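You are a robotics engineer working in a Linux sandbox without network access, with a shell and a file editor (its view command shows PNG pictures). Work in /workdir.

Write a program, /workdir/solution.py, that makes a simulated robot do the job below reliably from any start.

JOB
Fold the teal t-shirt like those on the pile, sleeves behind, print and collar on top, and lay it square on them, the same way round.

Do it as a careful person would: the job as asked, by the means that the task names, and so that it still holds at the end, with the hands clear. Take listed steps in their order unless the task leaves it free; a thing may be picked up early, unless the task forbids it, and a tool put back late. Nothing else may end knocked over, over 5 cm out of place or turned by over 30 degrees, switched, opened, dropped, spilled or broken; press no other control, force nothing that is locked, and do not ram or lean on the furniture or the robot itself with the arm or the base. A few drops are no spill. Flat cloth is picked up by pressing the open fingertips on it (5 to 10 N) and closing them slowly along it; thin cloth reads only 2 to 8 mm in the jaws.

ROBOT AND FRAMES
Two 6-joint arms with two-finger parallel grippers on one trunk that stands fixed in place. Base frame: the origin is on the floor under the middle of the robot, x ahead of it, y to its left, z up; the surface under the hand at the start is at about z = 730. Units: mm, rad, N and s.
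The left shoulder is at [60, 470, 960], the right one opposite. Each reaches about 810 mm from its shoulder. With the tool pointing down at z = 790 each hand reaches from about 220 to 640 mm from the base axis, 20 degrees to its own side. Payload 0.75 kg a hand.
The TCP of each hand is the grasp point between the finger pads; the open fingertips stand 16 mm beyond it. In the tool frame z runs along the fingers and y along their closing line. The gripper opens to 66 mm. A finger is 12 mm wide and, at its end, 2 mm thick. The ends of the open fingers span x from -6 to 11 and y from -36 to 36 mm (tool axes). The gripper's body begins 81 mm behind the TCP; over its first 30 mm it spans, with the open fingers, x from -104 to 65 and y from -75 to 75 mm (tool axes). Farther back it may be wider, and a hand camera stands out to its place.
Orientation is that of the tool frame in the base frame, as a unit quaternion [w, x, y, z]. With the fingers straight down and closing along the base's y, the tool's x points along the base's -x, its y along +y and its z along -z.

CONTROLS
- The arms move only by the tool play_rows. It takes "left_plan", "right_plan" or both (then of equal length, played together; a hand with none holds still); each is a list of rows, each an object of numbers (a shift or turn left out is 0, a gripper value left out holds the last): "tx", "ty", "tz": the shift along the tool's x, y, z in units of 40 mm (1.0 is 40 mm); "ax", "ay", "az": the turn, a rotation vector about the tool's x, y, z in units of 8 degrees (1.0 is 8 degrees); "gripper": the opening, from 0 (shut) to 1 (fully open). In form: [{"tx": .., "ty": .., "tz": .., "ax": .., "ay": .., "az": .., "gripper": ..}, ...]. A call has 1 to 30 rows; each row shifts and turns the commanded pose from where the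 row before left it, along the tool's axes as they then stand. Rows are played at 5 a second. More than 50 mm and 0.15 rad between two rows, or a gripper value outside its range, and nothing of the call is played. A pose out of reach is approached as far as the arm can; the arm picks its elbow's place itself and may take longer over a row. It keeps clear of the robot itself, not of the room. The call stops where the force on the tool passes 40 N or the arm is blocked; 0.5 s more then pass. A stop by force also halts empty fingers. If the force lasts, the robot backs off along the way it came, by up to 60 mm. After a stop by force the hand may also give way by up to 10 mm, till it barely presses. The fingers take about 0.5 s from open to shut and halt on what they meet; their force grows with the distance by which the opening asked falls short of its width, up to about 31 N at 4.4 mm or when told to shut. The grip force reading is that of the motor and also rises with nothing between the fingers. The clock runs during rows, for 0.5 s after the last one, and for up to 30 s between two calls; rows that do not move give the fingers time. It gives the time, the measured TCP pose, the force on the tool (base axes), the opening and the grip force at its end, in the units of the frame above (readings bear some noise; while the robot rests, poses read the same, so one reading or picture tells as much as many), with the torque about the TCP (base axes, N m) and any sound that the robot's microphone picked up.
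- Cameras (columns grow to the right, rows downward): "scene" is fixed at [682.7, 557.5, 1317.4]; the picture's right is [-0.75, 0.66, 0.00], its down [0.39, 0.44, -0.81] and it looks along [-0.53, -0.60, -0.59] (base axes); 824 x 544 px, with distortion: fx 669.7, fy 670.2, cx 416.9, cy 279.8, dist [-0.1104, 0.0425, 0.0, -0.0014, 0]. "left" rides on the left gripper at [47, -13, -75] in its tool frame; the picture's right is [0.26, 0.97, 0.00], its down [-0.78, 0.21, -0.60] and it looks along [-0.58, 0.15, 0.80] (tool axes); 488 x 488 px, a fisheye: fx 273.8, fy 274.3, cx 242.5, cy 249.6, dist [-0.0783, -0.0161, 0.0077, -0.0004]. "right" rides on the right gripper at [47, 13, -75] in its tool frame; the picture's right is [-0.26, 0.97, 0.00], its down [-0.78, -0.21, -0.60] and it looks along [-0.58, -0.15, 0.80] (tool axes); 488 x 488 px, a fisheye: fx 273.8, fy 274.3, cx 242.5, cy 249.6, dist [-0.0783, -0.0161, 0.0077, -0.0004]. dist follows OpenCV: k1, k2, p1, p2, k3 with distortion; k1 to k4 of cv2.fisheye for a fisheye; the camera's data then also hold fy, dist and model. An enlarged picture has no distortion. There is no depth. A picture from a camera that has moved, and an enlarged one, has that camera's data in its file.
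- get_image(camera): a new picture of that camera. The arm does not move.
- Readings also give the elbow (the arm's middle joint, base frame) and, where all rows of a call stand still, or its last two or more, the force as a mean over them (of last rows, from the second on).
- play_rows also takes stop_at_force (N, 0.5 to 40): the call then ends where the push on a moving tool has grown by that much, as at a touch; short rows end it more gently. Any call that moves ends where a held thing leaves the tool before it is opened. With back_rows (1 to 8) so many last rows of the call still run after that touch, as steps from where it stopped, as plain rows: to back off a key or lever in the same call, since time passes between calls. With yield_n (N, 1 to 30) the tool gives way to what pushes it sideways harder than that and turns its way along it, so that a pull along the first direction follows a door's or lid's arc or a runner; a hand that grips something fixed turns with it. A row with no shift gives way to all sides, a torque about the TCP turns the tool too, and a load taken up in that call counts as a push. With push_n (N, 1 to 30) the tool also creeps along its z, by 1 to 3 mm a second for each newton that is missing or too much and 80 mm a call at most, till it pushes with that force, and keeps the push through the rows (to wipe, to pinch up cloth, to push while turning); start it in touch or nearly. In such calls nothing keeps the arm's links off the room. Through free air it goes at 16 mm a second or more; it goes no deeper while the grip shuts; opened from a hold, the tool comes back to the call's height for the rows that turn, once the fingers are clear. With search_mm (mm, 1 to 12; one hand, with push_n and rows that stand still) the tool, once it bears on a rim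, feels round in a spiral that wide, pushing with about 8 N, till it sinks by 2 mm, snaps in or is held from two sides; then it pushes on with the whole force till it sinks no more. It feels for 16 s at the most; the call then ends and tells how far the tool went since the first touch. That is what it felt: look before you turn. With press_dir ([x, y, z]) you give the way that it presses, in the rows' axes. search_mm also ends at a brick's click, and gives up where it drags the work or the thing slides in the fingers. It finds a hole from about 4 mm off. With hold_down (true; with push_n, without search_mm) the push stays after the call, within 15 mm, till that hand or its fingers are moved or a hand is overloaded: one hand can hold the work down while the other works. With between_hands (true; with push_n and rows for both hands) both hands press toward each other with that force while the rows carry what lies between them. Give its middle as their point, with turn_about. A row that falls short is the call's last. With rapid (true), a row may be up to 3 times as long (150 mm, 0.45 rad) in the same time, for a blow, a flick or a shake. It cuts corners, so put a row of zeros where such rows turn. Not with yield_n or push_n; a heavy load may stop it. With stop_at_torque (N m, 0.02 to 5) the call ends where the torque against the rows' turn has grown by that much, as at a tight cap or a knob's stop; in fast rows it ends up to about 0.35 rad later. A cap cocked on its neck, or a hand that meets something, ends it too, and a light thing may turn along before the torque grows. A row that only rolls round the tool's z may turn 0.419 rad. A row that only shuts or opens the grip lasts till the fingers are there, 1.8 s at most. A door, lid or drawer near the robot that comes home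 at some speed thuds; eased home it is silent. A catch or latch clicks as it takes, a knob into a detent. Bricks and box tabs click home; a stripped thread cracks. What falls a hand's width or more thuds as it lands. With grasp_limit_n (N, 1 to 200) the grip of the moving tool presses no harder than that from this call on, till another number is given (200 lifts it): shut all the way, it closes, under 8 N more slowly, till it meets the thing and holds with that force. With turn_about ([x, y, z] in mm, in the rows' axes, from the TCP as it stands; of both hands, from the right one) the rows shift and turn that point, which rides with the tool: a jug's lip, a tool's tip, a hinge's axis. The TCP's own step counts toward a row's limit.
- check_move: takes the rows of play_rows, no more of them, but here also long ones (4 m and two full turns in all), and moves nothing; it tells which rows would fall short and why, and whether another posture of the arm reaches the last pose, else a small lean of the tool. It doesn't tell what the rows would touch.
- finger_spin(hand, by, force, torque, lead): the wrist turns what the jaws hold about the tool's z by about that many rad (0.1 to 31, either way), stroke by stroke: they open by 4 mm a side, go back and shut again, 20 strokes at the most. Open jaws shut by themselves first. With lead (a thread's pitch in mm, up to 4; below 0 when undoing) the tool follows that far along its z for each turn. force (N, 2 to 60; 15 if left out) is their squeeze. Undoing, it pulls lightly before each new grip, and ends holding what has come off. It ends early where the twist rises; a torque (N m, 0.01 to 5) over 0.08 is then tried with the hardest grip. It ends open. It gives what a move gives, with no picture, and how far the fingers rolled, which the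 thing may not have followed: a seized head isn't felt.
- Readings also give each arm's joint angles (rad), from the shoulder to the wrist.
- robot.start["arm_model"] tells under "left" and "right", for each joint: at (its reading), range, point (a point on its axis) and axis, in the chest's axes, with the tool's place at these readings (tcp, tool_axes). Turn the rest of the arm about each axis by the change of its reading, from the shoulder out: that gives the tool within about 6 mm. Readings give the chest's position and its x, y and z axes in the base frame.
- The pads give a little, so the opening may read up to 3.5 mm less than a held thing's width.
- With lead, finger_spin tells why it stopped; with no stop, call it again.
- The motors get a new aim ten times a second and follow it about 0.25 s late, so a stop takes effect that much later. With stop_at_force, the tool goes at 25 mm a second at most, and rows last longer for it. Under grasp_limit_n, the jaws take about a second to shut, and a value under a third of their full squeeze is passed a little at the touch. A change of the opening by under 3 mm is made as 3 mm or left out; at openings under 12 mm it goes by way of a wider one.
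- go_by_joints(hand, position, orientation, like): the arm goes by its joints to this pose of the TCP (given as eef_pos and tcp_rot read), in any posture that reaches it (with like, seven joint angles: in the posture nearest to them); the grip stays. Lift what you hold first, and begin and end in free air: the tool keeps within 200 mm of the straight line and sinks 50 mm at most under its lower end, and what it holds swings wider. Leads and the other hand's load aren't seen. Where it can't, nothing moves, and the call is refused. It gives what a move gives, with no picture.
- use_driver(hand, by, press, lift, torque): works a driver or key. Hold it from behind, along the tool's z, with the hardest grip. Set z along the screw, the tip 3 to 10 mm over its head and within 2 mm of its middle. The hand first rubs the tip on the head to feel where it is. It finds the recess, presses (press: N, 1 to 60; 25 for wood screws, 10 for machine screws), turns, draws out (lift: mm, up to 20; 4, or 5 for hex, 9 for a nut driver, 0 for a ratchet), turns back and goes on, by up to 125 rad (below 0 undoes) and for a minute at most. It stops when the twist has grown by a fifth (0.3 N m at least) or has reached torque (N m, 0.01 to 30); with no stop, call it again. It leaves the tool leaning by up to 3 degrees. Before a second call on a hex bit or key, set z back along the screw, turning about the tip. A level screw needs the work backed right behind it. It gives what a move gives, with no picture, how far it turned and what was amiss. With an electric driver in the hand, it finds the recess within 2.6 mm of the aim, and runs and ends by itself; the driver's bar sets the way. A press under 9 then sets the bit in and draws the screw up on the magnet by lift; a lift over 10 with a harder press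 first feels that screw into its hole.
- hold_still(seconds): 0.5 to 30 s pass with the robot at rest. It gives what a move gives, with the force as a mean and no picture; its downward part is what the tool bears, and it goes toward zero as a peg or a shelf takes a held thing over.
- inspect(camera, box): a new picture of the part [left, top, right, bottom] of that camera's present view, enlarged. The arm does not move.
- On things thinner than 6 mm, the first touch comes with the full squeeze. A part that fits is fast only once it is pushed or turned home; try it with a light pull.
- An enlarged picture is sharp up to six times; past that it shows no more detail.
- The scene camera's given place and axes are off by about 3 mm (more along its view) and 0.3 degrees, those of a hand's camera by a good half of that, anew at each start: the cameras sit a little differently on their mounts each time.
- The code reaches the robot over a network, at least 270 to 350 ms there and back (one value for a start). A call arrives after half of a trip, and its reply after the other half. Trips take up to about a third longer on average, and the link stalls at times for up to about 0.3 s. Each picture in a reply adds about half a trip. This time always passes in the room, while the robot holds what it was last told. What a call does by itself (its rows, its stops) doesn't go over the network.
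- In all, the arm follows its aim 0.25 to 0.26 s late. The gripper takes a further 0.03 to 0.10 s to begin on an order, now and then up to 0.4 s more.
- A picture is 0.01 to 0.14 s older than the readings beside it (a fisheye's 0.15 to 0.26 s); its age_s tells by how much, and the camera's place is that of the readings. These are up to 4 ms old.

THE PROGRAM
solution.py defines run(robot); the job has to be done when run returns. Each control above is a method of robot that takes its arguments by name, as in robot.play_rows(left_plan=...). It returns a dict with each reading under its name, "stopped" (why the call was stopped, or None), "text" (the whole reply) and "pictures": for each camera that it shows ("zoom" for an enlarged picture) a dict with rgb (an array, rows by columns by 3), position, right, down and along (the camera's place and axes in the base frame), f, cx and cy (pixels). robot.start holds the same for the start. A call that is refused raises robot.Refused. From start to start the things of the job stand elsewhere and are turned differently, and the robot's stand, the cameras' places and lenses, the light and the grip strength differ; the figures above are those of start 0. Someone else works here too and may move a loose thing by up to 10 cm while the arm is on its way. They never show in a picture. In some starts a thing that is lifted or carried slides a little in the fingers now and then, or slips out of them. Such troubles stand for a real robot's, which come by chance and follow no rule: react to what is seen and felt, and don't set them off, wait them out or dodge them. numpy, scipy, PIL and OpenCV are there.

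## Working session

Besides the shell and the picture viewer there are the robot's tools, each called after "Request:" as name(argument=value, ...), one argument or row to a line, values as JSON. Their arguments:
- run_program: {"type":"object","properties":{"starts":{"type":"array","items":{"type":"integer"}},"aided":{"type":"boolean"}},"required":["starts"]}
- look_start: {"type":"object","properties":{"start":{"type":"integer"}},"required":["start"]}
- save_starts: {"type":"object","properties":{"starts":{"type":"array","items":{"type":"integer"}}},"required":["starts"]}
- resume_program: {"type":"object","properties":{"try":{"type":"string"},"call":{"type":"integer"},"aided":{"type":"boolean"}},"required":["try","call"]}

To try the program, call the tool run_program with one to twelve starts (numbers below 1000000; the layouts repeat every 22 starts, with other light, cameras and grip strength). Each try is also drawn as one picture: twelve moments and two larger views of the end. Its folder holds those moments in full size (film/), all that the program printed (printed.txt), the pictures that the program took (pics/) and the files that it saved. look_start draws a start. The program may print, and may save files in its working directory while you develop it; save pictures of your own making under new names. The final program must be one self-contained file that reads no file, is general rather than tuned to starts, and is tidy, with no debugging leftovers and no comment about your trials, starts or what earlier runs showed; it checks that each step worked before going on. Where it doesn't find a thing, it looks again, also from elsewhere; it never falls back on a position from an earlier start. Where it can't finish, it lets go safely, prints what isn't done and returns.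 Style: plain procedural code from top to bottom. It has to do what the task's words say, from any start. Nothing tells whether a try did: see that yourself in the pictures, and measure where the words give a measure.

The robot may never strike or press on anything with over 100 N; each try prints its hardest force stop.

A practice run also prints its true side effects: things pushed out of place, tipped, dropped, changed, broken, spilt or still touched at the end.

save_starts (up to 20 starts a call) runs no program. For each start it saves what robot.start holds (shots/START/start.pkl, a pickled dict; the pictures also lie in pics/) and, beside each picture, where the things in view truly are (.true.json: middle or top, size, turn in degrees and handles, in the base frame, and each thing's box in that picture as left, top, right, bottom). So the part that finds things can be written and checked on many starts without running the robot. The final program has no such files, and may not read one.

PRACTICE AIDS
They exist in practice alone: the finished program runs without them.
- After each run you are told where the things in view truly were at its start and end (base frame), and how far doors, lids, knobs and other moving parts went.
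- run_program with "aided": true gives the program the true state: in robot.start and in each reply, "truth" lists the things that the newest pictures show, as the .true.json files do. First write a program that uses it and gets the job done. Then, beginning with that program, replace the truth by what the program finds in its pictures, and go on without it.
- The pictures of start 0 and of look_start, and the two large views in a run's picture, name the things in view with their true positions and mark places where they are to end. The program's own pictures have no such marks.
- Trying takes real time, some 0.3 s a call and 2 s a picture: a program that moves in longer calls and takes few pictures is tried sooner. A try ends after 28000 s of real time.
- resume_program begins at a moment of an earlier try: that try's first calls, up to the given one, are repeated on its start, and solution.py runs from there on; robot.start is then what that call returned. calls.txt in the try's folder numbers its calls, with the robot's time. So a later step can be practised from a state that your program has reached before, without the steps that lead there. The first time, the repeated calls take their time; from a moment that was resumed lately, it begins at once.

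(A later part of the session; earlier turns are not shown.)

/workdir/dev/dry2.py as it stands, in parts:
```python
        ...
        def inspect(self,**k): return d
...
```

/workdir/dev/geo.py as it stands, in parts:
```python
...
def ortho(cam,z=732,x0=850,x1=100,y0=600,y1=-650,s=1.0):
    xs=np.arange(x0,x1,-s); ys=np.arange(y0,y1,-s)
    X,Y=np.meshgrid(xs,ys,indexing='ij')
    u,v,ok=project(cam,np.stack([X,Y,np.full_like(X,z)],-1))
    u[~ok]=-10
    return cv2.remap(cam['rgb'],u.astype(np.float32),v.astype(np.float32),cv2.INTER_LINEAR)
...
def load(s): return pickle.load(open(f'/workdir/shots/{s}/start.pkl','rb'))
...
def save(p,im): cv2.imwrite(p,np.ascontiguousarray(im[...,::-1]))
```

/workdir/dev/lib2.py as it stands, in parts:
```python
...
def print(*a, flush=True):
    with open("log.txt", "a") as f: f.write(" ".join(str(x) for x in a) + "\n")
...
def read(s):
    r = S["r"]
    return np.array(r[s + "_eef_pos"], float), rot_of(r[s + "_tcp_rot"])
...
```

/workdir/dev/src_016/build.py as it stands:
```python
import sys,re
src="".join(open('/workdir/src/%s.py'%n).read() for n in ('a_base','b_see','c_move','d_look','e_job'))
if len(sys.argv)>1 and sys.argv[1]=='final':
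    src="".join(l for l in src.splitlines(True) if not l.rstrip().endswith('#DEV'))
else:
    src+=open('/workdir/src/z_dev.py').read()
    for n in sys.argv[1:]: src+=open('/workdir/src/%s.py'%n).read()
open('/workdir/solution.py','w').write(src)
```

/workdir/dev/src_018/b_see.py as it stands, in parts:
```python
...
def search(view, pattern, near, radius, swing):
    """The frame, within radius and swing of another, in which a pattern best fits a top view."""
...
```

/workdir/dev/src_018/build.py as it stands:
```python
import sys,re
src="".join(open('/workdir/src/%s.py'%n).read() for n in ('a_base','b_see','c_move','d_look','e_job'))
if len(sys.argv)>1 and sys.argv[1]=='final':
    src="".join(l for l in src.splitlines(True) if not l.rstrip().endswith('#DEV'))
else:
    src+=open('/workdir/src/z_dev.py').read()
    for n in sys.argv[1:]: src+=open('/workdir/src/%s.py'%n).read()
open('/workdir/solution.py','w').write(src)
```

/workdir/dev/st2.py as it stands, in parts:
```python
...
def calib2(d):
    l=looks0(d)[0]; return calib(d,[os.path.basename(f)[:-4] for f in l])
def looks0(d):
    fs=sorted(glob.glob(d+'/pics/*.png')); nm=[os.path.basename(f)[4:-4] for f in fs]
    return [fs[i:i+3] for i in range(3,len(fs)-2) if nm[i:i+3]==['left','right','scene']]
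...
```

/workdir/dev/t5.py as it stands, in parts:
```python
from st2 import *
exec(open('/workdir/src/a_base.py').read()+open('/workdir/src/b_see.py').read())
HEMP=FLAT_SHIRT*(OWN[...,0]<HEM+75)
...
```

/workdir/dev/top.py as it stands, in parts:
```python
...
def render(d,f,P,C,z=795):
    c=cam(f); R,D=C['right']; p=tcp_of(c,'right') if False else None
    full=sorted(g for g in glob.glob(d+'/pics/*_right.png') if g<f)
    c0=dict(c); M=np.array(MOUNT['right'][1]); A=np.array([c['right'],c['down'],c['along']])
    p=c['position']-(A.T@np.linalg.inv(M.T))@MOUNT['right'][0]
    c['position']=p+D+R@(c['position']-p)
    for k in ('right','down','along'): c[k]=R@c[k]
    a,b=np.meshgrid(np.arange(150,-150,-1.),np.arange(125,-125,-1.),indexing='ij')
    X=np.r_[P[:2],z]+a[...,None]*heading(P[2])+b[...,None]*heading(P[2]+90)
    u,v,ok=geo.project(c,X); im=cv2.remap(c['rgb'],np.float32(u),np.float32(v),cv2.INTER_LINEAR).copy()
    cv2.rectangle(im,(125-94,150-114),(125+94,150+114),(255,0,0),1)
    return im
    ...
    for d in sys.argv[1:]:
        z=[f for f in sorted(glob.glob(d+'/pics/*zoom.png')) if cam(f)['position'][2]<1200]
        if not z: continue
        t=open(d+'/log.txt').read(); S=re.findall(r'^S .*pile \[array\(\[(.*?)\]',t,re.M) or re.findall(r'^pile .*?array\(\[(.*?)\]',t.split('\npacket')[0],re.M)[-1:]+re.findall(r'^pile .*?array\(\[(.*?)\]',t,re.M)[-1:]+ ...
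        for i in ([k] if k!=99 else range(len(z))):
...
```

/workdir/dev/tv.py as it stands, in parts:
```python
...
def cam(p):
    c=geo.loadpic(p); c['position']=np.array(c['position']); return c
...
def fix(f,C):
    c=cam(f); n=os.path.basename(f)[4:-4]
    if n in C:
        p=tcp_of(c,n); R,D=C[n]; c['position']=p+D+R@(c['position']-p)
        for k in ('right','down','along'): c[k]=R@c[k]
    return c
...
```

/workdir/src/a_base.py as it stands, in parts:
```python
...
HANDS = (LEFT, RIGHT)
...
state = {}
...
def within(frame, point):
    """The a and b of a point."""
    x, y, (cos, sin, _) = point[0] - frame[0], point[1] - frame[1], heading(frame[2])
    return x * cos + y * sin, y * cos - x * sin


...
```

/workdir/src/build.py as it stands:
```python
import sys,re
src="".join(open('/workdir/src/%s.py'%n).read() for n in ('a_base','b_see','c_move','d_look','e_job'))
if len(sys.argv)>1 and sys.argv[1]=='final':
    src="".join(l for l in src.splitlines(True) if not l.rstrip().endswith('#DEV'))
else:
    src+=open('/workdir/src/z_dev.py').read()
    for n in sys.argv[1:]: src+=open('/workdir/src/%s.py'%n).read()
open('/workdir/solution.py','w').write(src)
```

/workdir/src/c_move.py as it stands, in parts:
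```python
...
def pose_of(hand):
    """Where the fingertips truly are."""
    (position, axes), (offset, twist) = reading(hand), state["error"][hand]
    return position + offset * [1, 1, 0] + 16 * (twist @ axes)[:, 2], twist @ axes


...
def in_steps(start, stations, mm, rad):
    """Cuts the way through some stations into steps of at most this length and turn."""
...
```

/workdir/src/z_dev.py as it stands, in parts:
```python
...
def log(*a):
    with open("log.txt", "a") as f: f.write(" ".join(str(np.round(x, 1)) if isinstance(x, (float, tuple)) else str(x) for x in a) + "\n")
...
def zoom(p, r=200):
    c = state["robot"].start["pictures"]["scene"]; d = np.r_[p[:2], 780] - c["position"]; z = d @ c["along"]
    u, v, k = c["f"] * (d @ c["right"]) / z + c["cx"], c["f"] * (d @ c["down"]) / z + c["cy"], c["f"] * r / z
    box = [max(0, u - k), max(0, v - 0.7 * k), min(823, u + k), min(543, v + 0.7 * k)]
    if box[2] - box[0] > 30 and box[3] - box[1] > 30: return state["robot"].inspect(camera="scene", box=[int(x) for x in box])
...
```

View /workdir/pics/m.png

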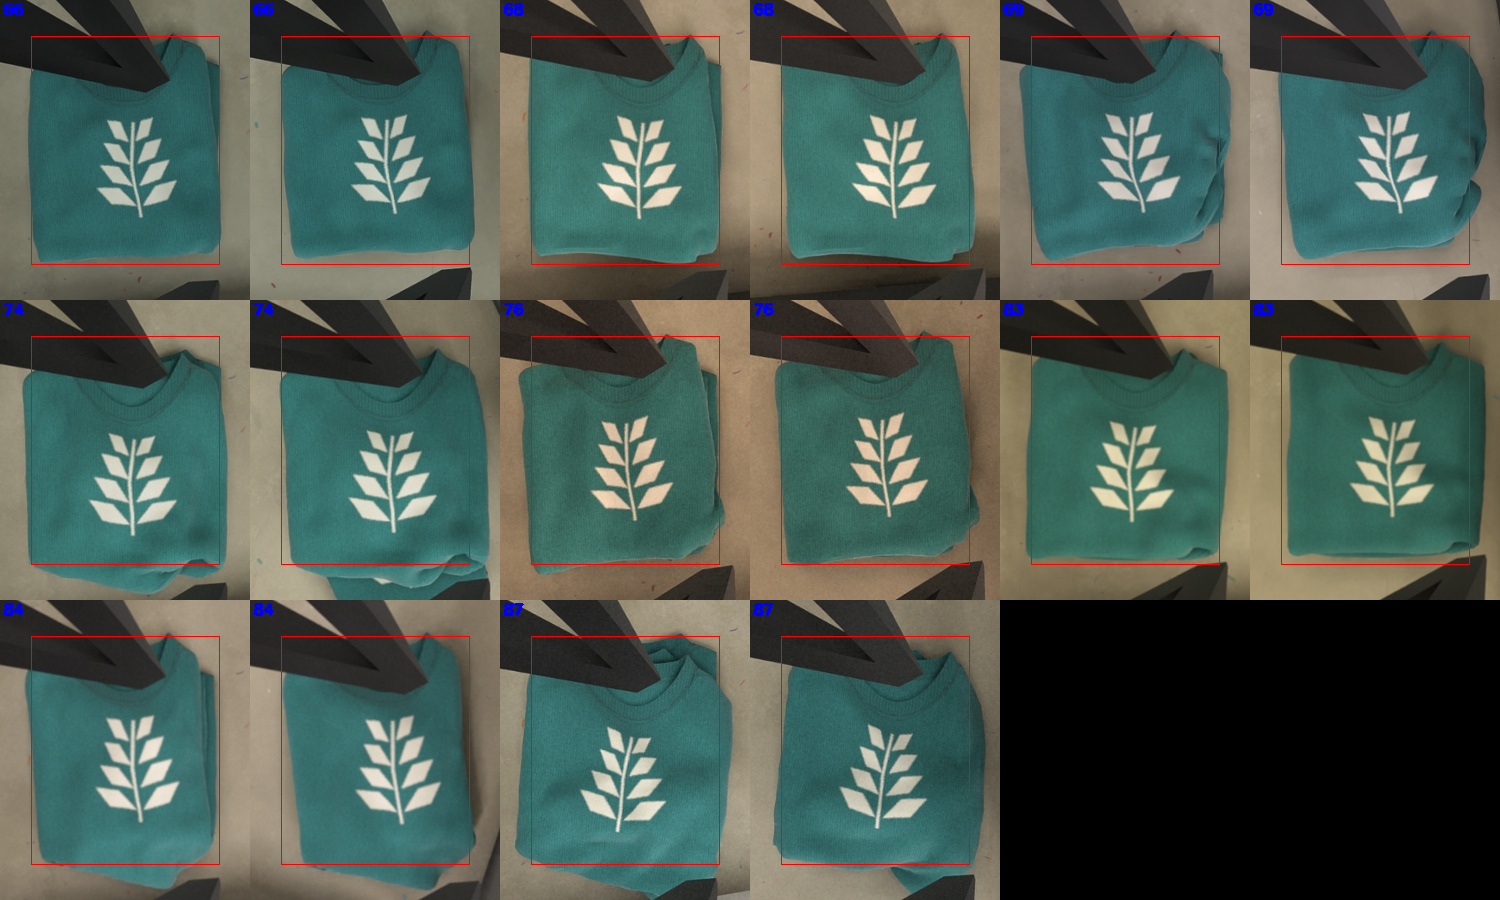

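```bash
cd /workdir/dev; cat > st3.py <<'E'
from st2 import *
from top import render
import re
rows=[]; H=int(os.environ.get('H',250))
def fit(im): return cv2.resize(im,None,fx=H/im.shape[0],fy=H/im.shape[0],interpolation=cv2.INTER_AREA)
for d in sys.argv[1:]:
    C=calib2(d); L=looks0(d); r=[]
    r.append(fit(geo.ortho(fix(L[-3][0],C),736,700,200,330,-220,1.5)))
    r.append(fit(geo.ortho(fix(L[-1][0],C),742,540,220,420,-80,1.2)))
    z=sorted(glob.glob(d+'/pics/*zoom.png')); zs=[f for f in z if cam(f)['position'][2]>1200]; zr=[f for f in z if f not in zs]
    S=re.findall(r'^S .*pile \[array\(\[(.*?)\]',open(d+'/log.txt').read(),re.M)
    if zr and S: r.append(fit(render(d,zr[0],np.array(eval(S[0])),C)))
    if zs: r.append(fit(cv2.imread(zs[0])[...,::-1]))
    im=np.hstack(r).copy(); cv2.putText(im,os.path.basename(d),(5,18),0,0.55,(255,0,0),2); rows.append(im)
w=max(r.shape[1] for r in rows)
geo.save('/workdir/pics/m.png',np.vstack([np.pad(r,((0,0),(0,w-r.shape[1]),(0,0))) for r in rows]))
E
H=290 python3 st3.py ../runs/019_start{69,74,84,87}; cd ../runs; for s in 69 74 84 87 66 83; do echo == $s; grep -E "^(front|offsets|fold|T half|shut|hung|turned|back|laid|halved|T laid)" 019_start$s/log.txt | cut -c1-200 | tail -13 | head -12; done
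```

```text
== 69
front [387.6 170.7 180.6]
T half top 758.0 corners [[485, 335], [293, 326], [313, 0], [484, 12]] own [[322, 2, 731], [296, 322, 731], [338, 330, 750], [347, 8, 754]] neck [280.0, 166.0, 739.0] open 0.5
fold 41.0 cloth to y -30.0
front [387.3 171.6 180.3]
T half top 758.0 corners [[485, 335], [293, 326], [313, 0], [484, 12]] own [[322, 2, 731], [296, 322, 731], [338, 330, 750], [347, 8, 754]] neck [280.0, 166.0, 739.0] open 0.5
fold 41.0 cloth to y -102.0
shut t=200/609  | l [488  67 736] e[ 9  0 16] F[-6  6 10] w8.2 g9 | r [328  70 742] e[ 7  9 22] F[ 0 -1 10] w7.8 g10
hung t=206/650  | l [ 492   86 1090] e[  5  -2 -19] F[ 11 -10   3] w7.4 g6 | r [ 329   91 1089] e[  4   5 -21] F[ 5 16  1] w7.0 g8
turned t=216/705  | l [ 316  -73 1160] e[ 2  0 -6] F[ -6  17 -12] w6.6 g3 | r [ 474  -97 1150] e[-1 -4  9] F[5 3 8] w6.2 g6
back t=222/736  | l [ 290 -225  964] e[5 5 4] F[ 2 -3  5] w6.6 g3 | r [ 444 -264  950] e[  1   3 -10] F[16 10  1] w5.9 g5
laid t=229/783  | l [323 -50 789] e[ 6  3 -9] F[ 6 -8 -7] w4.7 g33 | r [479 -71 799] e[ 0  3 12] F[2 3 5] w5.9 g5
T laid top 823.0 corners [[292, -54], [302, -203], [480, -235], [508, -79]] own [[495, -110, 775], [475, -174, 773], [438, -146, 780], [408, -164, 792]] neck [500.0, -146.0, 779.0] open 0.3
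== 74
front [379.8 165.8 181.6]
T half top 761.0 corners [[482, 334], [283, 313], [303, 0], [485, 12]] own [[303, 0, 732], [293, 317, 732], [391, 359, 731], [351, 5, 753]] neck [282.0, 159.0, 738.0] open 0.5
fold 38.0 cloth to y -34.0
front [379.8 165.8 181.7]
T half top 761.0 corners [[482, 334], [283, 313], [303, 0], [485, 12]] own [[303, 0, 732], [293, 317, 732], [391, 359, 731], [351, 5, 753]] neck [282.0, 159.0, 738.0] open 0.5
fold 38.0 cloth to y -110.0
shut t=199/593  | l [482  62 734] e[ 4 -1  7] F[-1  0  8] w7.0 g6 | r [323  64 739] e[ 7  3 12] F[-1 -4  6] w6.7 g4
hung t=204/627  | l [ 484   84 1085] e[  3  -1 -25] F[ 5 -4 -4] w6.3 g5 | r [ 323   82 1094] e[  2   3 -16] F[ 6 23  6] w4.1 g23
turned t=214/683  | l [ 312  -93 1151] e[ 2 -2 -9] F[ 2 -3  4] w5.9 g4 | r [ 468 -129 1146] e[ 2 -1  1] F[11 10 12] w4.1 g23
back t=220/715  | l [ 269 -240  953] e[ 4  2 -7] F[-3 13  1] w5.9 g3 | r [ 420 -295  958] e[ 4  0 -2] F[15  8  2] w4.1 g23
laid t=227/765  | l [317 -64 785] e[  0   7 -22] F[ 1 -3 -8] w5.9 g5 | r [ 474 -107  795] e[1 0 6] F[-12 -11   3] w4.1 g23
T laid top 830.0 corners [[300, -61], [262, -228], [458, -276], [506, -109]] own [[480, -145, 774], [413, -124, 773], [398, -151, 773], [408, -193, 779]] neck [492.0, -192.0, 776.0] open 0.3
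== 84
front [382.8 176.3 175.3]
T half top 756.0 corners [[475, 327], [277, 315], [345, -43], [485, 11]] own [[335, 6, 732], [283, 312, 731], [348, 359, 748], [341, -27, 748]] neck [279.0, 180.0, 735.0] open 0.5
fold 47.0 cloth to y -108.0
front [382.8 176.4 175.2]
T half top 756.0 corners [[475, 327], [277, 315], [345, -43], [485, 11]] own [[335, 6, 732], [283, 312, 731], [348, 359, 748], [341, -27, 748]] neck [279.0, 180.0, 735.0] open 0.5
fold 47.0 cloth to y -108.0
shut t=170/497  | l [476  63 737] e[ 8  0 10] F[ 3 -2 10] w7.3 g6 | r [317  80 744] e[ 5  2 13] F[2 9 6] w7.9 g5
hung t=176/533  | l [ 479   81 1088] e[  3  -3 -22] F[ 3 -3 -4] w3.4 g26 | r [ 319   99 1091] e[  4   2 -18] F[ 8 32 10] w3.6 g26
turned t=186/591  | l [ 309  -90 1148] e[  9  -3 -23] F[ 12 -18   9] w3.2 g26 | r [ 457 -117 1148] e[-2  1 -2] F[-14 -12 -14] w3.5 g26
back t=192/626  | l [ 278 -235  956] e[12  5 -4] F[ 5 -6  4] w3.2 g26 | r [ 419 -282  953] e[-2  3 -7] F[11 10  2] w3.4 g25
laid t=199/674  | l [319 -60 787] e[ 13   9 -14] F[ 5 -1 -4] w3.2 g26 | r [458 -90 796] e[-8  5  4] F[-4  1  4] w3.5 g25
T laid top 815.0 corners [[272, -66], [238, -193], [479, -251], [496, -99]] own [[446, -165, 782], [380, -137, 780], [456, -157, 774], [389, -185, 787]] neck [496.0, -169.0, 773.0] open 0.3
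== 87
front [371.2 170.9 178.7]
T half top 770.0 corners [[487, 325], [332, 352], [337, -35], [479, 10]] own [[314, 5, 731], [349, 294, 733], [394, 331, 731], [336, -8, 756]] neck [271.0, 173.0, 732.0] open 0.5
fold 50.0 cloth to y -32.0
front [371.3 170.9 178.6]
T half top 770.0 corners [[487, 325], [332, 352], [337, -35], [479, 10]] own [[314, 5, 731], [349, 294, 733], [394, 331, 731], [336, -8, 756]] neck [271.0, 173.0, 732.0] open 0.5
fold 50.0 cloth to y -106.0
shut t=163/430  | l [475  63 734] e[ 3 -3  7] F[ 15 -14   8] w5.3 g33 | r [310  72 741] e[ 1 10 13] F[-1 -3  9] w2.8 g33
hung t=169/459  | l [ 475   83 1090] e[  2  -1 -19] F[ 15 -14   7] w5.3 g33 | r [ 308   95 1089] e[  0   7 -20] F[ 8 32 10] w2.8 g33
turned t=179/506  | l [ 314  -82 1145] e[-3  1 -3] F[-10  22 -15] w4.3 g33 | r [ 479 -112 1147] e[-2  0  1] F[-20 -16 -17] w2.5 g34
back t=184/538  | l [ 277 -231  961] e[1 2 1] F[ 2 -4  6] w4.3 g34 | r [ 434 -277  949] e[ -1   4 -11] F[16  8  1] w2.5 g33
laid t=192/588  | l [318 -53 784] e[ -7   5 -24] F[-2  2 -8] w4.3 g33 | r [482 -87 794] e[-4  3  1] F[-20 -20   2] w2.5 g33
T laid top 820.0 corners [[309, -46], [214, -197], [435, -280], [508, -96]] own [[314, -199, 801], [336, -145, 773], [407, -164, 773], [387, -179, 783]] neck [489.0, -175.0, 780.0] open 0.3
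== 66
front [378.9 170.6 178.7]
T half top 767.0 corners [[481, 327], [351, 381], [359, -43], [488, 10]] own [[330, 7, 732], [298, 306, 733], [351, 351, 753], [348, -21, 749]] neck [286.0, 168.0, 736.0] open 0.5
fold 46.0 cloth to y -38.0
front [378.2 170.3 178.8]
T half top 767.0 corners [[481, 327], [351, 381], [359, -43], [488, 10]] own [[330, 7, 732], [298, 306, 733], [351, 351, 753], [348, -21, 749]] neck [286.0, 168.0, 736.0] open 0.5
fold 46.0 cloth to y -106.0
shut t=199/599  | l [477  64 736] e[ 6 -2 12] F[0 1 9] w6.5 g9 | r [316  71 735] e[ 5  7 19] F[ 0 -2 10] w4.4 g34
hung t=204/633  | l [ 481   81 1090] e[  4  -4 -20] F[ 2 -1 -5] w3.1 g33 | r [ 316   91 1094] e[  2   4 -16] F[ 8 32 13] w4.2 g32
turned t=214/685  | l [ 312  -94 1143] e[ 5  0 -4] F[  8 -11  10] w3.1 g34 | r [ 467 -114 1145] e[-2  1  2] F[10  9 12] w3.6 g33
back t=220/718  | l [ 282 -242  958] e[ 8  2 -2] F[-2 12  1] w3.1 g33 | r [ 431 -282  953] e[-1  3 -7] F[15  9  3] w3.6 g33
laid t=227/770  | l [313 -63 785] e[  2   7 -20] F[ 2 -2 -8] w3.1 g34 | r [468 -91 795] e[-5  1  5] F[-19 -16   2] w3.6 g33
T laid top 821.0 corners [[287, -61], [286, -240], [497, -250], [506, -100]] own [[473, -129, 778], [451, -160, 777], [430, -163, 775], [387, -179, 793]] neck [502.0, -169.0, 775.0] open 0.3
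== 83
front [378.  173.2 180.3]
T half top 765.0 corners [[476, 329], [328, 351], [353, -39], [485, 18]] own [[327, 8, 731], [325, 304, 731], [395, 356, 731], [339, -10, 748]] neck [276.0, 171.0, 732.0] open 0.5
fold 47.0 cloth to y -38.0
front [378.1 173.4 180.1]
T half top 765.0 corners [[476, 329], [328, 351], [353, -39], [485, 18]] own [[327, 8, 731], [325, 304, 731], [395, 356, 731], [339, -10, 748]] neck [276.0, 171.0, 732.0] open 0.5
fold 47.0 cloth to y -100.0
shut t=159/513  | l [482  67 732] e[ 5 -5 12] F[-2  3 10] w8.1 g8 | r [319  73 737] e[ 6  4 17] F[2 8 8] w6.2 g20
hung t=165/547  | l [ 485   85 1087] e[  5  -5 -23] F[ 2 -4 -3] w7.4 g6 | r [ 319   89 1093] e[  3   0 -17] F[ 9 31 10] w6.2 g19
turned t=174/599  | l [ 298  -95 1135] e[  2  -7 -28] F[  5 -12   1] w6.8 g5 | r [ 460 -111 1143] e[ 1 -2 -6] F[17 14 16] w5.6 g17
back t=180/633  | l [ 269 -243  953] e[ 3  2 -7] F[-9 31 -2] w6.8 g4 | r [ 426 -281  953] e[-1  1 -7] F[17  9  3] w5.6 g17
laid t=187/690  | l [299 -65 788] e[  0   3 -16] F[  6 -15  -8] w7.1 g4 | r [461 -89 795] e[-1 -3  9] F[-16 -16   2] w5.6 g17
T laid top 822.0 corners [[290, -55], [283, -235], [471, -263], [503, -97]] own [[484, -126, 775], [454, -175, 773], [413, -144, 774], [406, -179, 783]] neck [493.0, -165.0, 780.0] open 0.3
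```

View /workdir/pics/m.png

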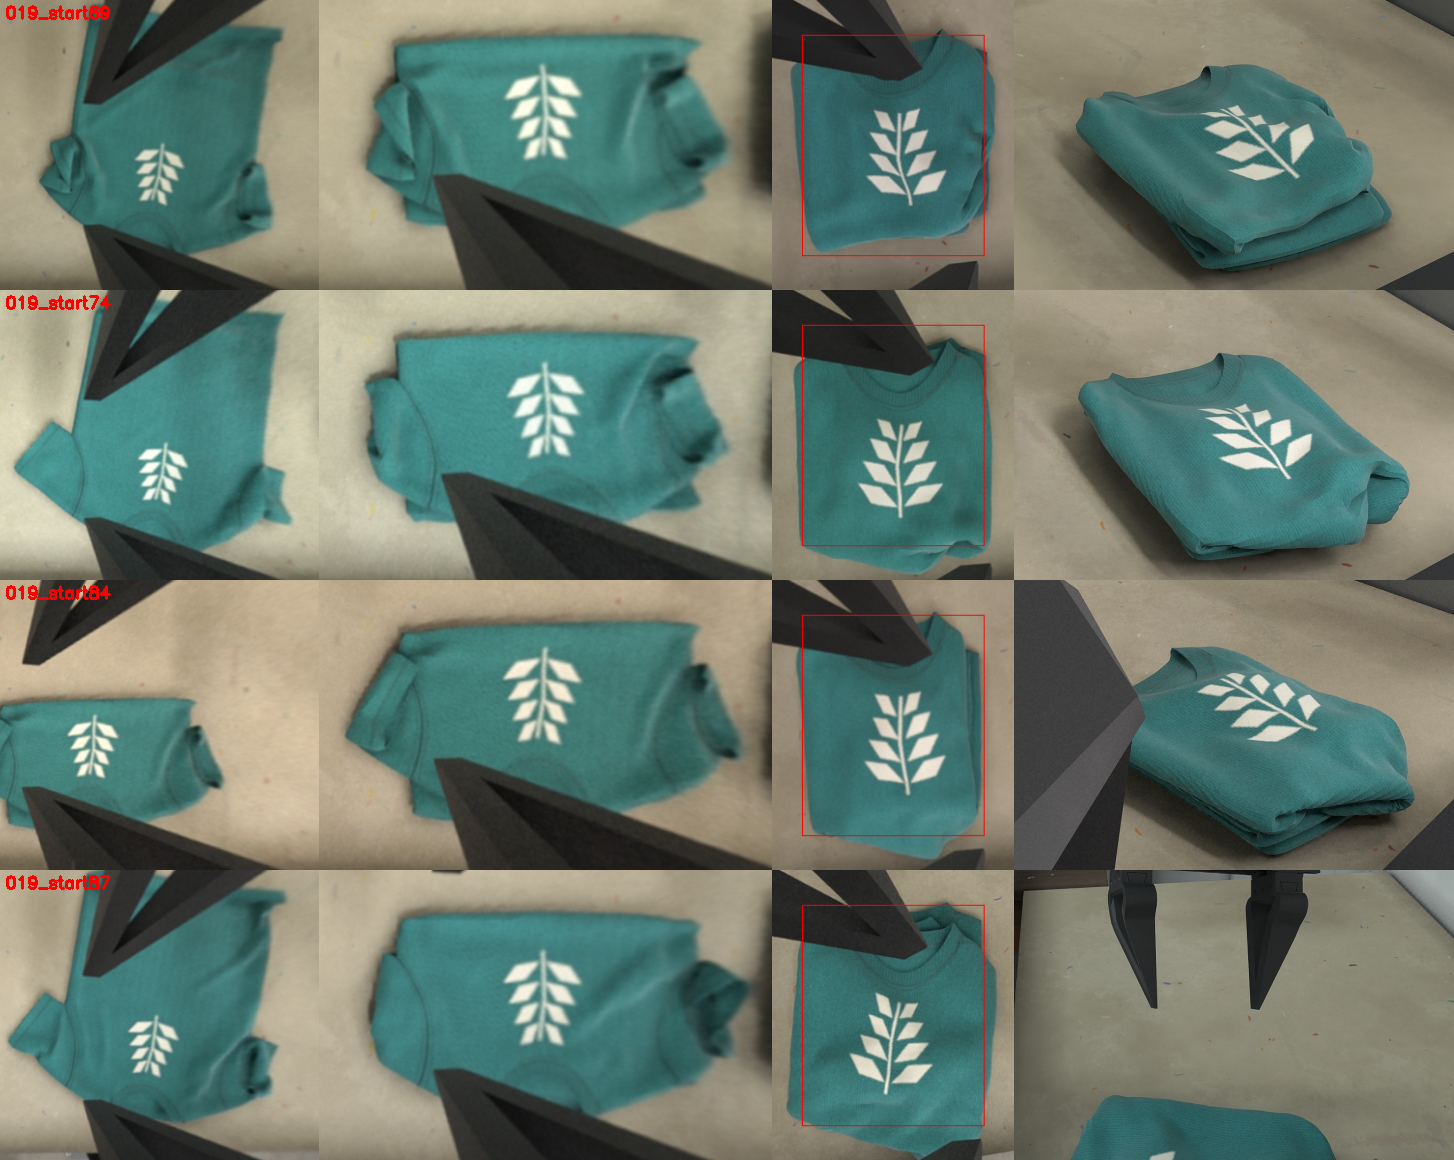

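```bash
cd /workdir/src; cat > z_film.py <<'E'

import sys
FILM = {"fold_in_half": 3, "fold_onto_pile": 4}
_move = move
def snap(tag, p, r):
    c = state["robot"].start["pictures"]["scene"]; d = p - c["position"]; z = d @ c["along"]
    u, v, k = c["f"] * (d @ c["right"]) / z + c["cx"], c["f"] * (d @ c["down"]) / z + c["cy"], c["f"] * r / z
    box = [max(0, u - k), max(0, v - 0.8 * k), min(823, u + k), min(543, v + 0.8 * k)]
    rep = state["robot"].inspect(camera="scene", box=[int(x) for x in box])
    t = [a for a in rep.get("truth", []) if a["name"] == "teal t-shirt"]
    log("F", tag, [pose_of(h)[0].round().astype(int).tolist() for h in HANDS], *([np.array(t[0]["own_corners"], int).tolist(), t[0]["neck"]] if t else []))
def move(*stations, pace=20, opening=None):
    who = sys._getframe(1).f_code.co_name
    if who not in FILM or pace > 15: return _move(*stations, pace=pace, opening=opening)
    path = in_steps(state["aim"], stations, pace, 0.12); n = FILM[who]
    p = np.array([340, 170, 820.]) if who == "fold_in_half" else np.r_[state["pile"][:2], 880]
    if not state.get(who): state[who] = 1; snap(who, p, 250)
    for i in range(0, len(path), n):
        _move(*path[i:i + n], pace=pace + 1, opening=opening); snap(who, p, 250)
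def return_pile(): pass
E
python3 build.py z_film
```

```text
(no output)
```

Request:
run_program(
  starts=[69,74,84,66],
  aided=true,
)

```text
start 69: the program ran to its end; ended at 322 s after 212 calls; force stops 0; side effects: tee pile was pushed out of place; picture: runs/020_start69/film.png
truly, at the start (base frame, mm): teal t-shirt middle [459.0, 137.0, 732.0], its own corners (two of the hem, then the upper outer ends) [[206.0, 5.0, 732.0], [254.0, 335.0, 732.0], [609.0, 371.0, 733.0], [537.0, -129.0, 733.0]], the middle of its top edge [660.0, 108.0, 732.0], 100% lying open; folded teal t-shirt middle [484.0, -367.0, 761.0], turned -97.0 degrees; folded teal t-shirt middle [493.0, -382.0, 740.0], turned -100.0 degrees
truly, at the end (base frame, mm): teal t-shirt middle [389.0, -162.0, 784.0], its own corners (two of the hem, then the upper outer ends) [[495.0, -137.0, 773.0], [475.0, -181.0, 773.0], [428.0, -168.0, 773.0], [400.0, -188.0, 788.0]], the middle of its top edge [497.0, -179.0, 782.0], 28% lying open; folded teal t-shirt middle [391.0, -166.0, 761.0], turned -100.0 degrees; folded teal t-shirt middle [417.0, -197.0, 740.0], turned -101.0 degrees; mixing dish middle [372.0, -750.0, 928.0], turned 0.0 degrees
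truly, parts that move: spray bottle trigger turns from 0 (shut) to 20 (open) degrees: -0 at the start, -0 to -0 on the way, -0 at the end

start 74: the program ran to its end; ended at 328 s after 215 calls; force stops 0; side effects: tee pile was pushed out of place; picture: runs/020_start74/film.png
truly, at the start (base frame, mm): teal t-shirt middle [465.0, 134.0, 732.0], its own corners (two of the hem, then the upper outer ends) [[277.0, -80.0, 732.0], [202.0, 244.0, 732.0], [520.0, 406.0, 733.0], [634.0, -85.0, 733.0]], the middle of its top edge [662.0, 180.0, 732.0], 100% lying open; folded teal t-shirt middle [506.0, -344.0, 761.0], turned -119.0 degrees; folded teal t-shirt middle [510.0, -351.0, 740.0], turned -121.0 degrees
truly, at the end (base frame, mm): teal t-shirt middle [387.0, -155.0, 784.0], its own corners (two of the hem, then the upper outer ends) [[493.0, -134.0, 773.0], [462.0, -183.0, 773.0], [427.0, -164.0, 773.0], [407.0, -175.0, 793.0]], the middle of its top edge [491.0, -190.0, 778.0], 28% lying open; folded teal t-shirt middle [403.0, -164.0, 761.0], turned -103.0 degrees; folded teal t-shirt middle [414.0, -196.0, 740.0], turned -102.0 degrees; mixing dish middle [372.0, -750.0, 928.0], turned 0.0 degrees
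truly, parts that move: spray bottle trigger turns from 0 (shut) to 20 (open) degrees: -0 at the start, -0 to -0 on the way, -0 at the end

start 84: the program ran to its end; ended at 299 s after 197 calls; force stops 0; side effects: tee pile was pushed out of place; picture: runs/020_start84/film.png
truly, at the start (base frame, mm): teal t-shirt middle [481.0, 158.0, 732.0], its own corners (two of the hem, then the upper outer ends) [[254.0, -14.0, 732.0], [245.0, 319.0, 732.0], [589.0, 413.0, 733.0], [603.0, -91.0, 733.0]], the middle of its top edge [684.0, 163.0, 732.0], 100% lying open; folded teal t-shirt middle [417.0, -379.0, 761.0], turned -78.0 degrees; folded teal t-shirt middle [430.0, -378.0, 740.0], turned -81.0 degrees
truly, at the end (base frame, mm): teal t-shirt middle [380.0, -178.0, 784.0], its own corners (two of the hem, then the upper outer ends) [[450.0, -184.0, 777.0], [472.0, -211.0, 773.0], [437.0, -182.0, 772.0], [391.0, -206.0, 788.0]], the middle of its top edge [482.0, -212.0, 781.0], 27% lying open; folded teal t-shirt middle [390.0, -185.0, 761.0], turned -108.0 degrees; folded teal t-shirt middle [392.0, -209.0, 740.0], turned -106.0 degrees; mixing dish middle [372.0, -750.0, 928.0], turned 0.0 degrees
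truly, parts that move: top sink counter drawer slides from 0 (shut) to 475 (open) mm: 0 at the start, 0 to 0 on the way, 0 at the end; second sink counter drawer slides from 0 (shut) to 475 (open) mm: 0 at the start, 0 to 0 on the way, 0 at the end; spray bottle trigger turns from 0 (shut) to 20 (open) degrees: -0 at the start, -0 to -0 on the way, -0 at the end

start 66: the program ran to its end; ended at 308 s after 200 calls; force stops 0; side effects: tee pile was pushed out of place; picture: runs/020_start66/film.png
truly, at the start (base frame, mm): teal t-shirt middle [442.0, 136.0, 732.0], its own corners (two of the hem, then the upper outer ends) [[184.0, 13.0, 732.0], [244.0, 341.0, 732.0], [600.0, 364.0, 733.0], [510.0, -133.0, 733.0]], the middle of its top edge [642.0, 100.0, 732.0], 100% lying open; folded teal t-shirt middle [444.0, -310.0, 761.0], turned -88.0 degrees; folded teal t-shirt middle [455.0, -317.0, 740.0], turned -91.0 degrees
truly, at the end (base frame, mm): teal t-shirt middle [356.0, -164.0, 783.0], its own corners (two of the hem, then the upper outer ends) [[450.0, -123.0, 777.0], [430.0, -165.0, 773.0], [388.0, -162.0, 773.0], [384.0, -176.0, 792.0]], the middle of its top edge [464.0, -167.0, 774.0], 30% lying open; folded teal t-shirt middle [377.0, -166.0, 761.0], turned -90.0 degrees; folded teal t-shirt middle [390.0, -182.0, 740.0], turned -90.0 degrees
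```

```bash
cd /workdir/dev; cat > fm.py <<'E'
import sys,glob,os,cv2,numpy as np,json
tag=sys.argv[1]; W=int(os.environ.get('W',300)); N=int(os.environ.get('N',5)); ims=[]
for d in sys.argv[2:]:
    F=[l for l in open(d+'/log.txt') if l.startswith('F ')]
    z=[f for f in sorted(glob.glob(d+'/pics/*zoom.png')) if json.load(open(f[:-4]+'.json'))['position'][2]>1200]
    r=[]
    for l,f in zip(F,z):
        if l.split()[1]==tag:
            im=cv2.resize(cv2.imread(f),(W,int(W*.8)),interpolation=cv2.INTER_AREA); cv2.putText(im,d.split('start')[1]+' %d'%len(r),(4,14),0,.5,(0,0,255),1); r.append(im)
            if os.environ.get('P'): print(l.strip()[len(tag)+3:])
    r=eval('r[%s]'%os.environ.get('S',':'))
    while len(r)%N: r.append(r[0]*0)
    ims+=r
cv2.imwrite('/workdir/pics/m.png',np.vstack([np.hstack(ims[i:i+N]) for i in range(0,len(ims),N)]))
E
P=1 N=5 S=:10 python3 fm.py fold_in_half ../runs/020_start{84,66}
```

```text
[[232, 314, 978], [235, 30, 980]] [[281, 6, 791], [257, 308, 764], [206, 367, 859], [213, -13, 838]] [227.0, 183.0, 788.0]
[[257, 313, 960], [256, 31, 970]] [[302, 3, 779], [280, 303, 745], [228, 363, 840], [231, -15, 826]] [247.0, 178.0, 773.0]
[[282, 313, 930], [281, 30, 935]] [[326, 4, 743], [274, 302, 732], [253, 367, 811], [257, -13, 791]] [267.0, 180.0, 743.0]
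[[313, 314, 899], [313, 29, 901]] [[323, -1, 731], [274, 300, 732], [282, 366, 780], [289, -14, 757]] [271.0, 180.0, 739.0]
[[345, 315, 867], [343, 30, 872]] [[324, -1, 732], [274, 299, 731], [304, 364, 750], [303, -23, 735]] [272.0, 180.0, 739.0]
[[377, 314, 838], [377, 31, 840]] [[324, -1, 732], [274, 299, 731], [314, 367, 733], [304, -20, 734]] [273.0, 180.0, 740.0]
[[409, 314, 808], [412, 33, 814]] [[324, -1, 732], [274, 299, 731], [322, 365, 745], [308, -23, 741]] [273.0, 180.0, 741.0]
[[440, 315, 779], [441, 33, 783]] [[324, -3, 732], [274, 299, 731], [330, 364, 747], [327, -41, 735]] [273.0, 180.0, 741.0]
[[468, 314, 754], [469, 32, 758]] [[320, -10, 732], [275, 299, 731], [340, 360, 746], [345, -53, 734]] [279.0, 176.0, 739.0]
[[477, 313, 745], [476, 33, 743]] [[320, -10, 732], [278, 299, 731], [346, 360, 746], [348, -54, 735]] [282.0, 177.0, 738.0]
[[233, 314, 979], [233, 30, 981]] [[293, 4, 796], [256, 315, 772], [266, 364, 852], [210, -5, 836]] [224.0, 168.0, 783.0]
[[256, 312, 963], [254, 31, 965]] [[302, 4, 772], [275, 316, 755], [285, 364, 834], [225, -3, 819]] [238.0, 168.0, 766.0]
[[281, 313, 935], [281, 31, 937]] [[327, 3, 744], [295, 315, 731], [307, 366, 806], [251, 0, 792]] [265.0, 168.0, 738.0]
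[[310, 314, 900], [311, 29, 901]] [[320, 6, 732], [295, 315, 732], [340, 360, 771], [275, -6, 758]] [249.0, 167.0, 732.0]
[[343, 313, 870], [344, 30, 869]] [[320, 6, 732], [295, 315, 731], [365, 346, 736], [289, -9, 738]] [249.0, 167.0, 733.0]
[[374, 313, 841], [377, 31, 839]] [[320, 4, 731], [295, 315, 731], [365, 343, 731], [293, -16, 741]] [251.0, 167.0, 733.0]
[[407, 313, 810], [408, 31, 808]] [[320, 3, 731], [295, 315, 731], [365, 342, 731], [301, -13, 748]] [252.0, 167.0, 733.0]
[[437, 312, 781], [438, 30, 780]] [[325, 0, 731], [295, 316, 731], [372, 342, 731], [316, -14, 750]] [260.0, 166.0, 732.0]
[[466, 313, 755], [468, 34, 759]] [[346, -1, 731], [314, 317, 731], [392, 339, 731], [341, -12, 749]] [279.0, 166.0, 733.0]
[[474, 313, 747], [474, 33, 740]] [[349, -1, 732], [321, 318, 731], [399, 339, 731], [346, -9, 750]] [283.0, 167.0, 733.0]
```

View /workdir/pics/m.png

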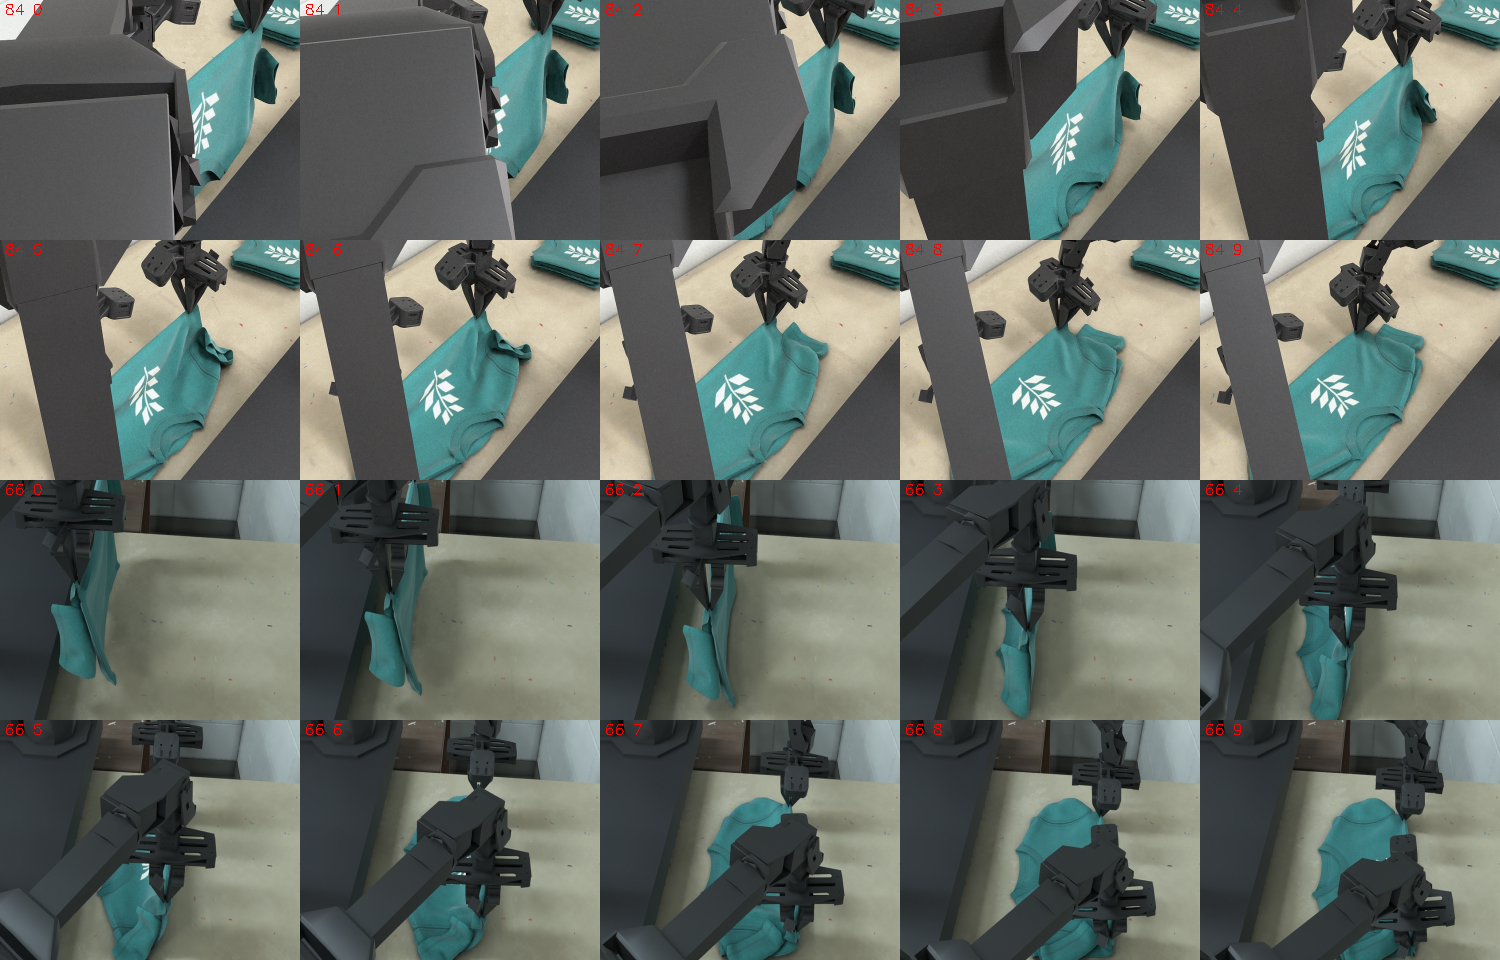

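```bash
cd /workdir/dev; cat > an5.py <<'E'
import sys,re,glob,numpy as np
exec(open('/workdir/src/a_base.py').read())
np.set_printoptions(precision=0,suppress=True,linewidth=200)
def own(l): return np.array(eval(re.search(r'own (\[\[.*?\]\])',l).group(1)),float)
def neck(l): return np.array(eval(re.search(r'neck (\[.*?\])',l).group(1)),float)
def hands(l): return [np.array(x.split(),float) for x in re.findall(r'\| [lr] \[(.*?)\]',l)]
def arr(s): return np.array(s.replace(',',' ').split(),float)
for d in sys.argv[1:]:
    L=open(d+'/log.txt').read().splitlines()
    try:
        i=max(k for k,l in enumerate(L) if l.startswith('T flipped')); F=arr(re.search(r'\[(.*?)\]',[l for l in L[:i] if l.startswith('front')][-1]).group(1))
        o=own(L[i]); sh=hands([l for l in L[i:] if l.startswith('shut')][0])
        j=max(k for k,l in enumerate(L) if l.startswith('T half')); G=arr(re.search(r'\[(.*?)\]',[l for l in L[:j] if l.startswith('front')][-1]).group(1)); p=own(L[j])
        t='%s flip yaw %.0f hemR %s hemL %s neck %.0f gripR %s gripL %s | half x %.0f yaw %.0f hem a %s fold %s'%(d.split('/')[-1].replace('start',''),F[2],np.array(within(F,o[0])),np.array(within(F,o[1])),within(F,neck(L[i]))[0],np.array(within(F,sh[1])),np.array(within(F,sh[0])),G[0],G[2],np.array([within(G,q)[0] for q in p[:2]]),L[j+1].split()[1])
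        k=[k for k,l in enumerate(L) if l.startswith('T laid')]
        if k:
            P=arr(re.findall(r'array\(\[(.*?)\]',[l for l in L[:k[0]] if l.startswith('pile')][-1])[0]); q=own(L[k[0]])
            t+=' | laid %s'%' '.join(str(np.array(within(P,x))) for x in q)
        print(re.sub(r'\[\s+','[',re.sub(r'\.(?=[\s\]])','',t)))
    except Exception as e: print(d,repr(e))
E
python3 an5.py ../runs/01[89]_* ../runs/020_*
```

```text
018_44 flip yaw 168 hemR [-306  170] hemL [-302 -143] neck 99 gripR [-117  143] gripL [-118 -134] | half x 375 yaw 179 hem a [69 66] fold 41.0 | laid [91 57] [58 -7] [-9 -3] [7 -16]
018_46 flip yaw 171 hemR [-267  165] hemL [-270 -156] neck 100 gripR [-115  137] gripL [-117 -136] | half x 381 yaw 180 hem a [41 49] fold 48.0 | laid [83 42] [34  8] [-4 -4] [18 -19]
018_47 flip yaw 171 hemR [-281  167] hemL [-286 -147] neck 101 gripR [-116  140] gripL [-119 -136] | half x 386 yaw 179 hem a [45 71] fold 47.0 | laid [66 25] [34  3] [25 -10] [7 -28]
018_52 flip yaw 174 hemR [-287  160] hemL [-307 -146] neck 97 gripR [-118  136] gripL [-118 -136] | half x 385 yaw 178 hem a [47 86] fold 45.0 | laid [74 37] [88 -29] [16 11] [12 -22]
018_54 flip yaw 174 hemR [-303  153] hemL [-325 -147] neck 98 gripR [-116  136] gripL [-116 -137] | half x 380 yaw 177 hem a [57 61] fold 48.0 | laid [71 25] [85 -10] [41  4] [3 -26]
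018_55 flip yaw 170 hemR [-273  158] hemL [-269 -160] neck 100 gripR [-116  136] gripL [-117 -135] | half x 379 yaw 177 hem a [38 57] fold 46.0 | laid [67 21] [49 10] [24 -0] [7 -26]
018_60 flip yaw 170 hemR [-290  164] hemL [-281 -141] neck 101 gripR [-117  139] gripL [-118 -141] | half x 383 yaw 176 hem a [51 79] fold 45.0 | laid [82 32] [98 -19] [39  9] [2 -14]
018_65 flip yaw 173 hemR [-258  160] hemL [-282 -153] neck 102 gripR [-115  139] gripL [-119 -138] | half x 379 yaw 180 hem a [39 57] fold 51.0 | laid [72 40] [-2 17] [5 -13] [5 -17]
019_66 flip yaw 172 hemR [-318  160] hemL [-327 -141] neck 95 gripR [-116  141] gripL [-116 -141] | half x 378 yaw 179 hem a [45 83] fold 46.0 | laid [74 45] [55 12] [35  7] [-7 -13]
019_68 flip yaw 171 hemR [-264  168] hemL [-272 -154] neck 105 gripR [-116  140] gripL [-118 -138] | half x 384 yaw 180 hem a [32 54] fold 45.0 | laid [71 41] [58 19] [13  3] [17 -11]
019_69 flip yaw 171 hemR [-273  169] hemL [-262 -149] neck 105 gripR [-116  143] gripL [-117 -139] | half x 387 yaw 180 hem a [66 91] fold 41.0 | laid [93 46] [79 -19] [40  5] [11 -15]
019_74 flip yaw 171 hemR [-327  160] hemL [-313 -128] neck 98 gripR [-117  139] gripL [-118 -135] | half x 380 yaw 182 hem a [82 82] fold 38.0 | laid [79 44] [9 52] [-0 22] [18 -17]
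019_76 flip yaw 174 hemR [-274  167] hemL [-300 -141] neck 97 gripR [-116  127] gripL [-118 -135] | half x 381 yaw 179 hem a [57 74] fold 48.0 | laid [78 37] [86 -19] [52  3] [23 -13]
019_83 flip yaw 170 hemR [-279  160] hemL [-281 -156] neck 99 gripR [-116  137] gripL [-118 -133] | half x 378 yaw 180 hem a [51 53] fold 47.0 | laid [97 44] [71 -7] [28 21] [23 -14]
019_84 flip yaw 178 hemR [-281  171] hemL [-297 -134] neck 98 gripR [-116  140] gripL [-117 -137] | half x 383 yaw 175 hem a [33 111] fold 47.0 | laid [59  8] [-10  27] [68 18] [6 -19]
019_87 flip yaw 170 hemR [-286  171] hemL [-262 -137] neck 99 gripR [-117  135] gripL [-117 -137] | half x 371 yaw 179 hem a [53 25] fold 50.0 | laid [-75 -50] [-62   6] [11 -1] [-6 -19]
020_66 flip yaw 172 hemR [-271  166] hemL [-290 -150] neck 95 gripR [-116  139] gripL [-116 -140] | half x 382 yaw 179 hem a [28 59] fold 40.0 | laid [77 46] [54  1] [12  4] [9 -8]
020_69 flip yaw 172 hemR [-275  170] hemL [-262 -149] neck 103 gripR [-116  143] gripL [-116 -141] | half x 391 yaw 179 hem a [63 64] fold 41.0 | laid [99 47] [86 -2] [37  4] [13 -19]
020_74 flip yaw 171 hemR [-318  171] hemL [-326 -140] neck 93 gripR [-115  130] gripL [-117 -129] | half x 382 yaw 179 hem a [55 60] fold 46.0 | laid [86 49] [61 -6] [23  7] [5 -6]
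020_84 flip yaw 176 hemR [-271  166] hemL [-294 -142] neck 95 gripR [-116  138] gripL [-117 -138] | half x 380 yaw 176 hem a [47 109] fold 50.0 | laid [63 22] [88  1] [46 18] [9 -15]
```

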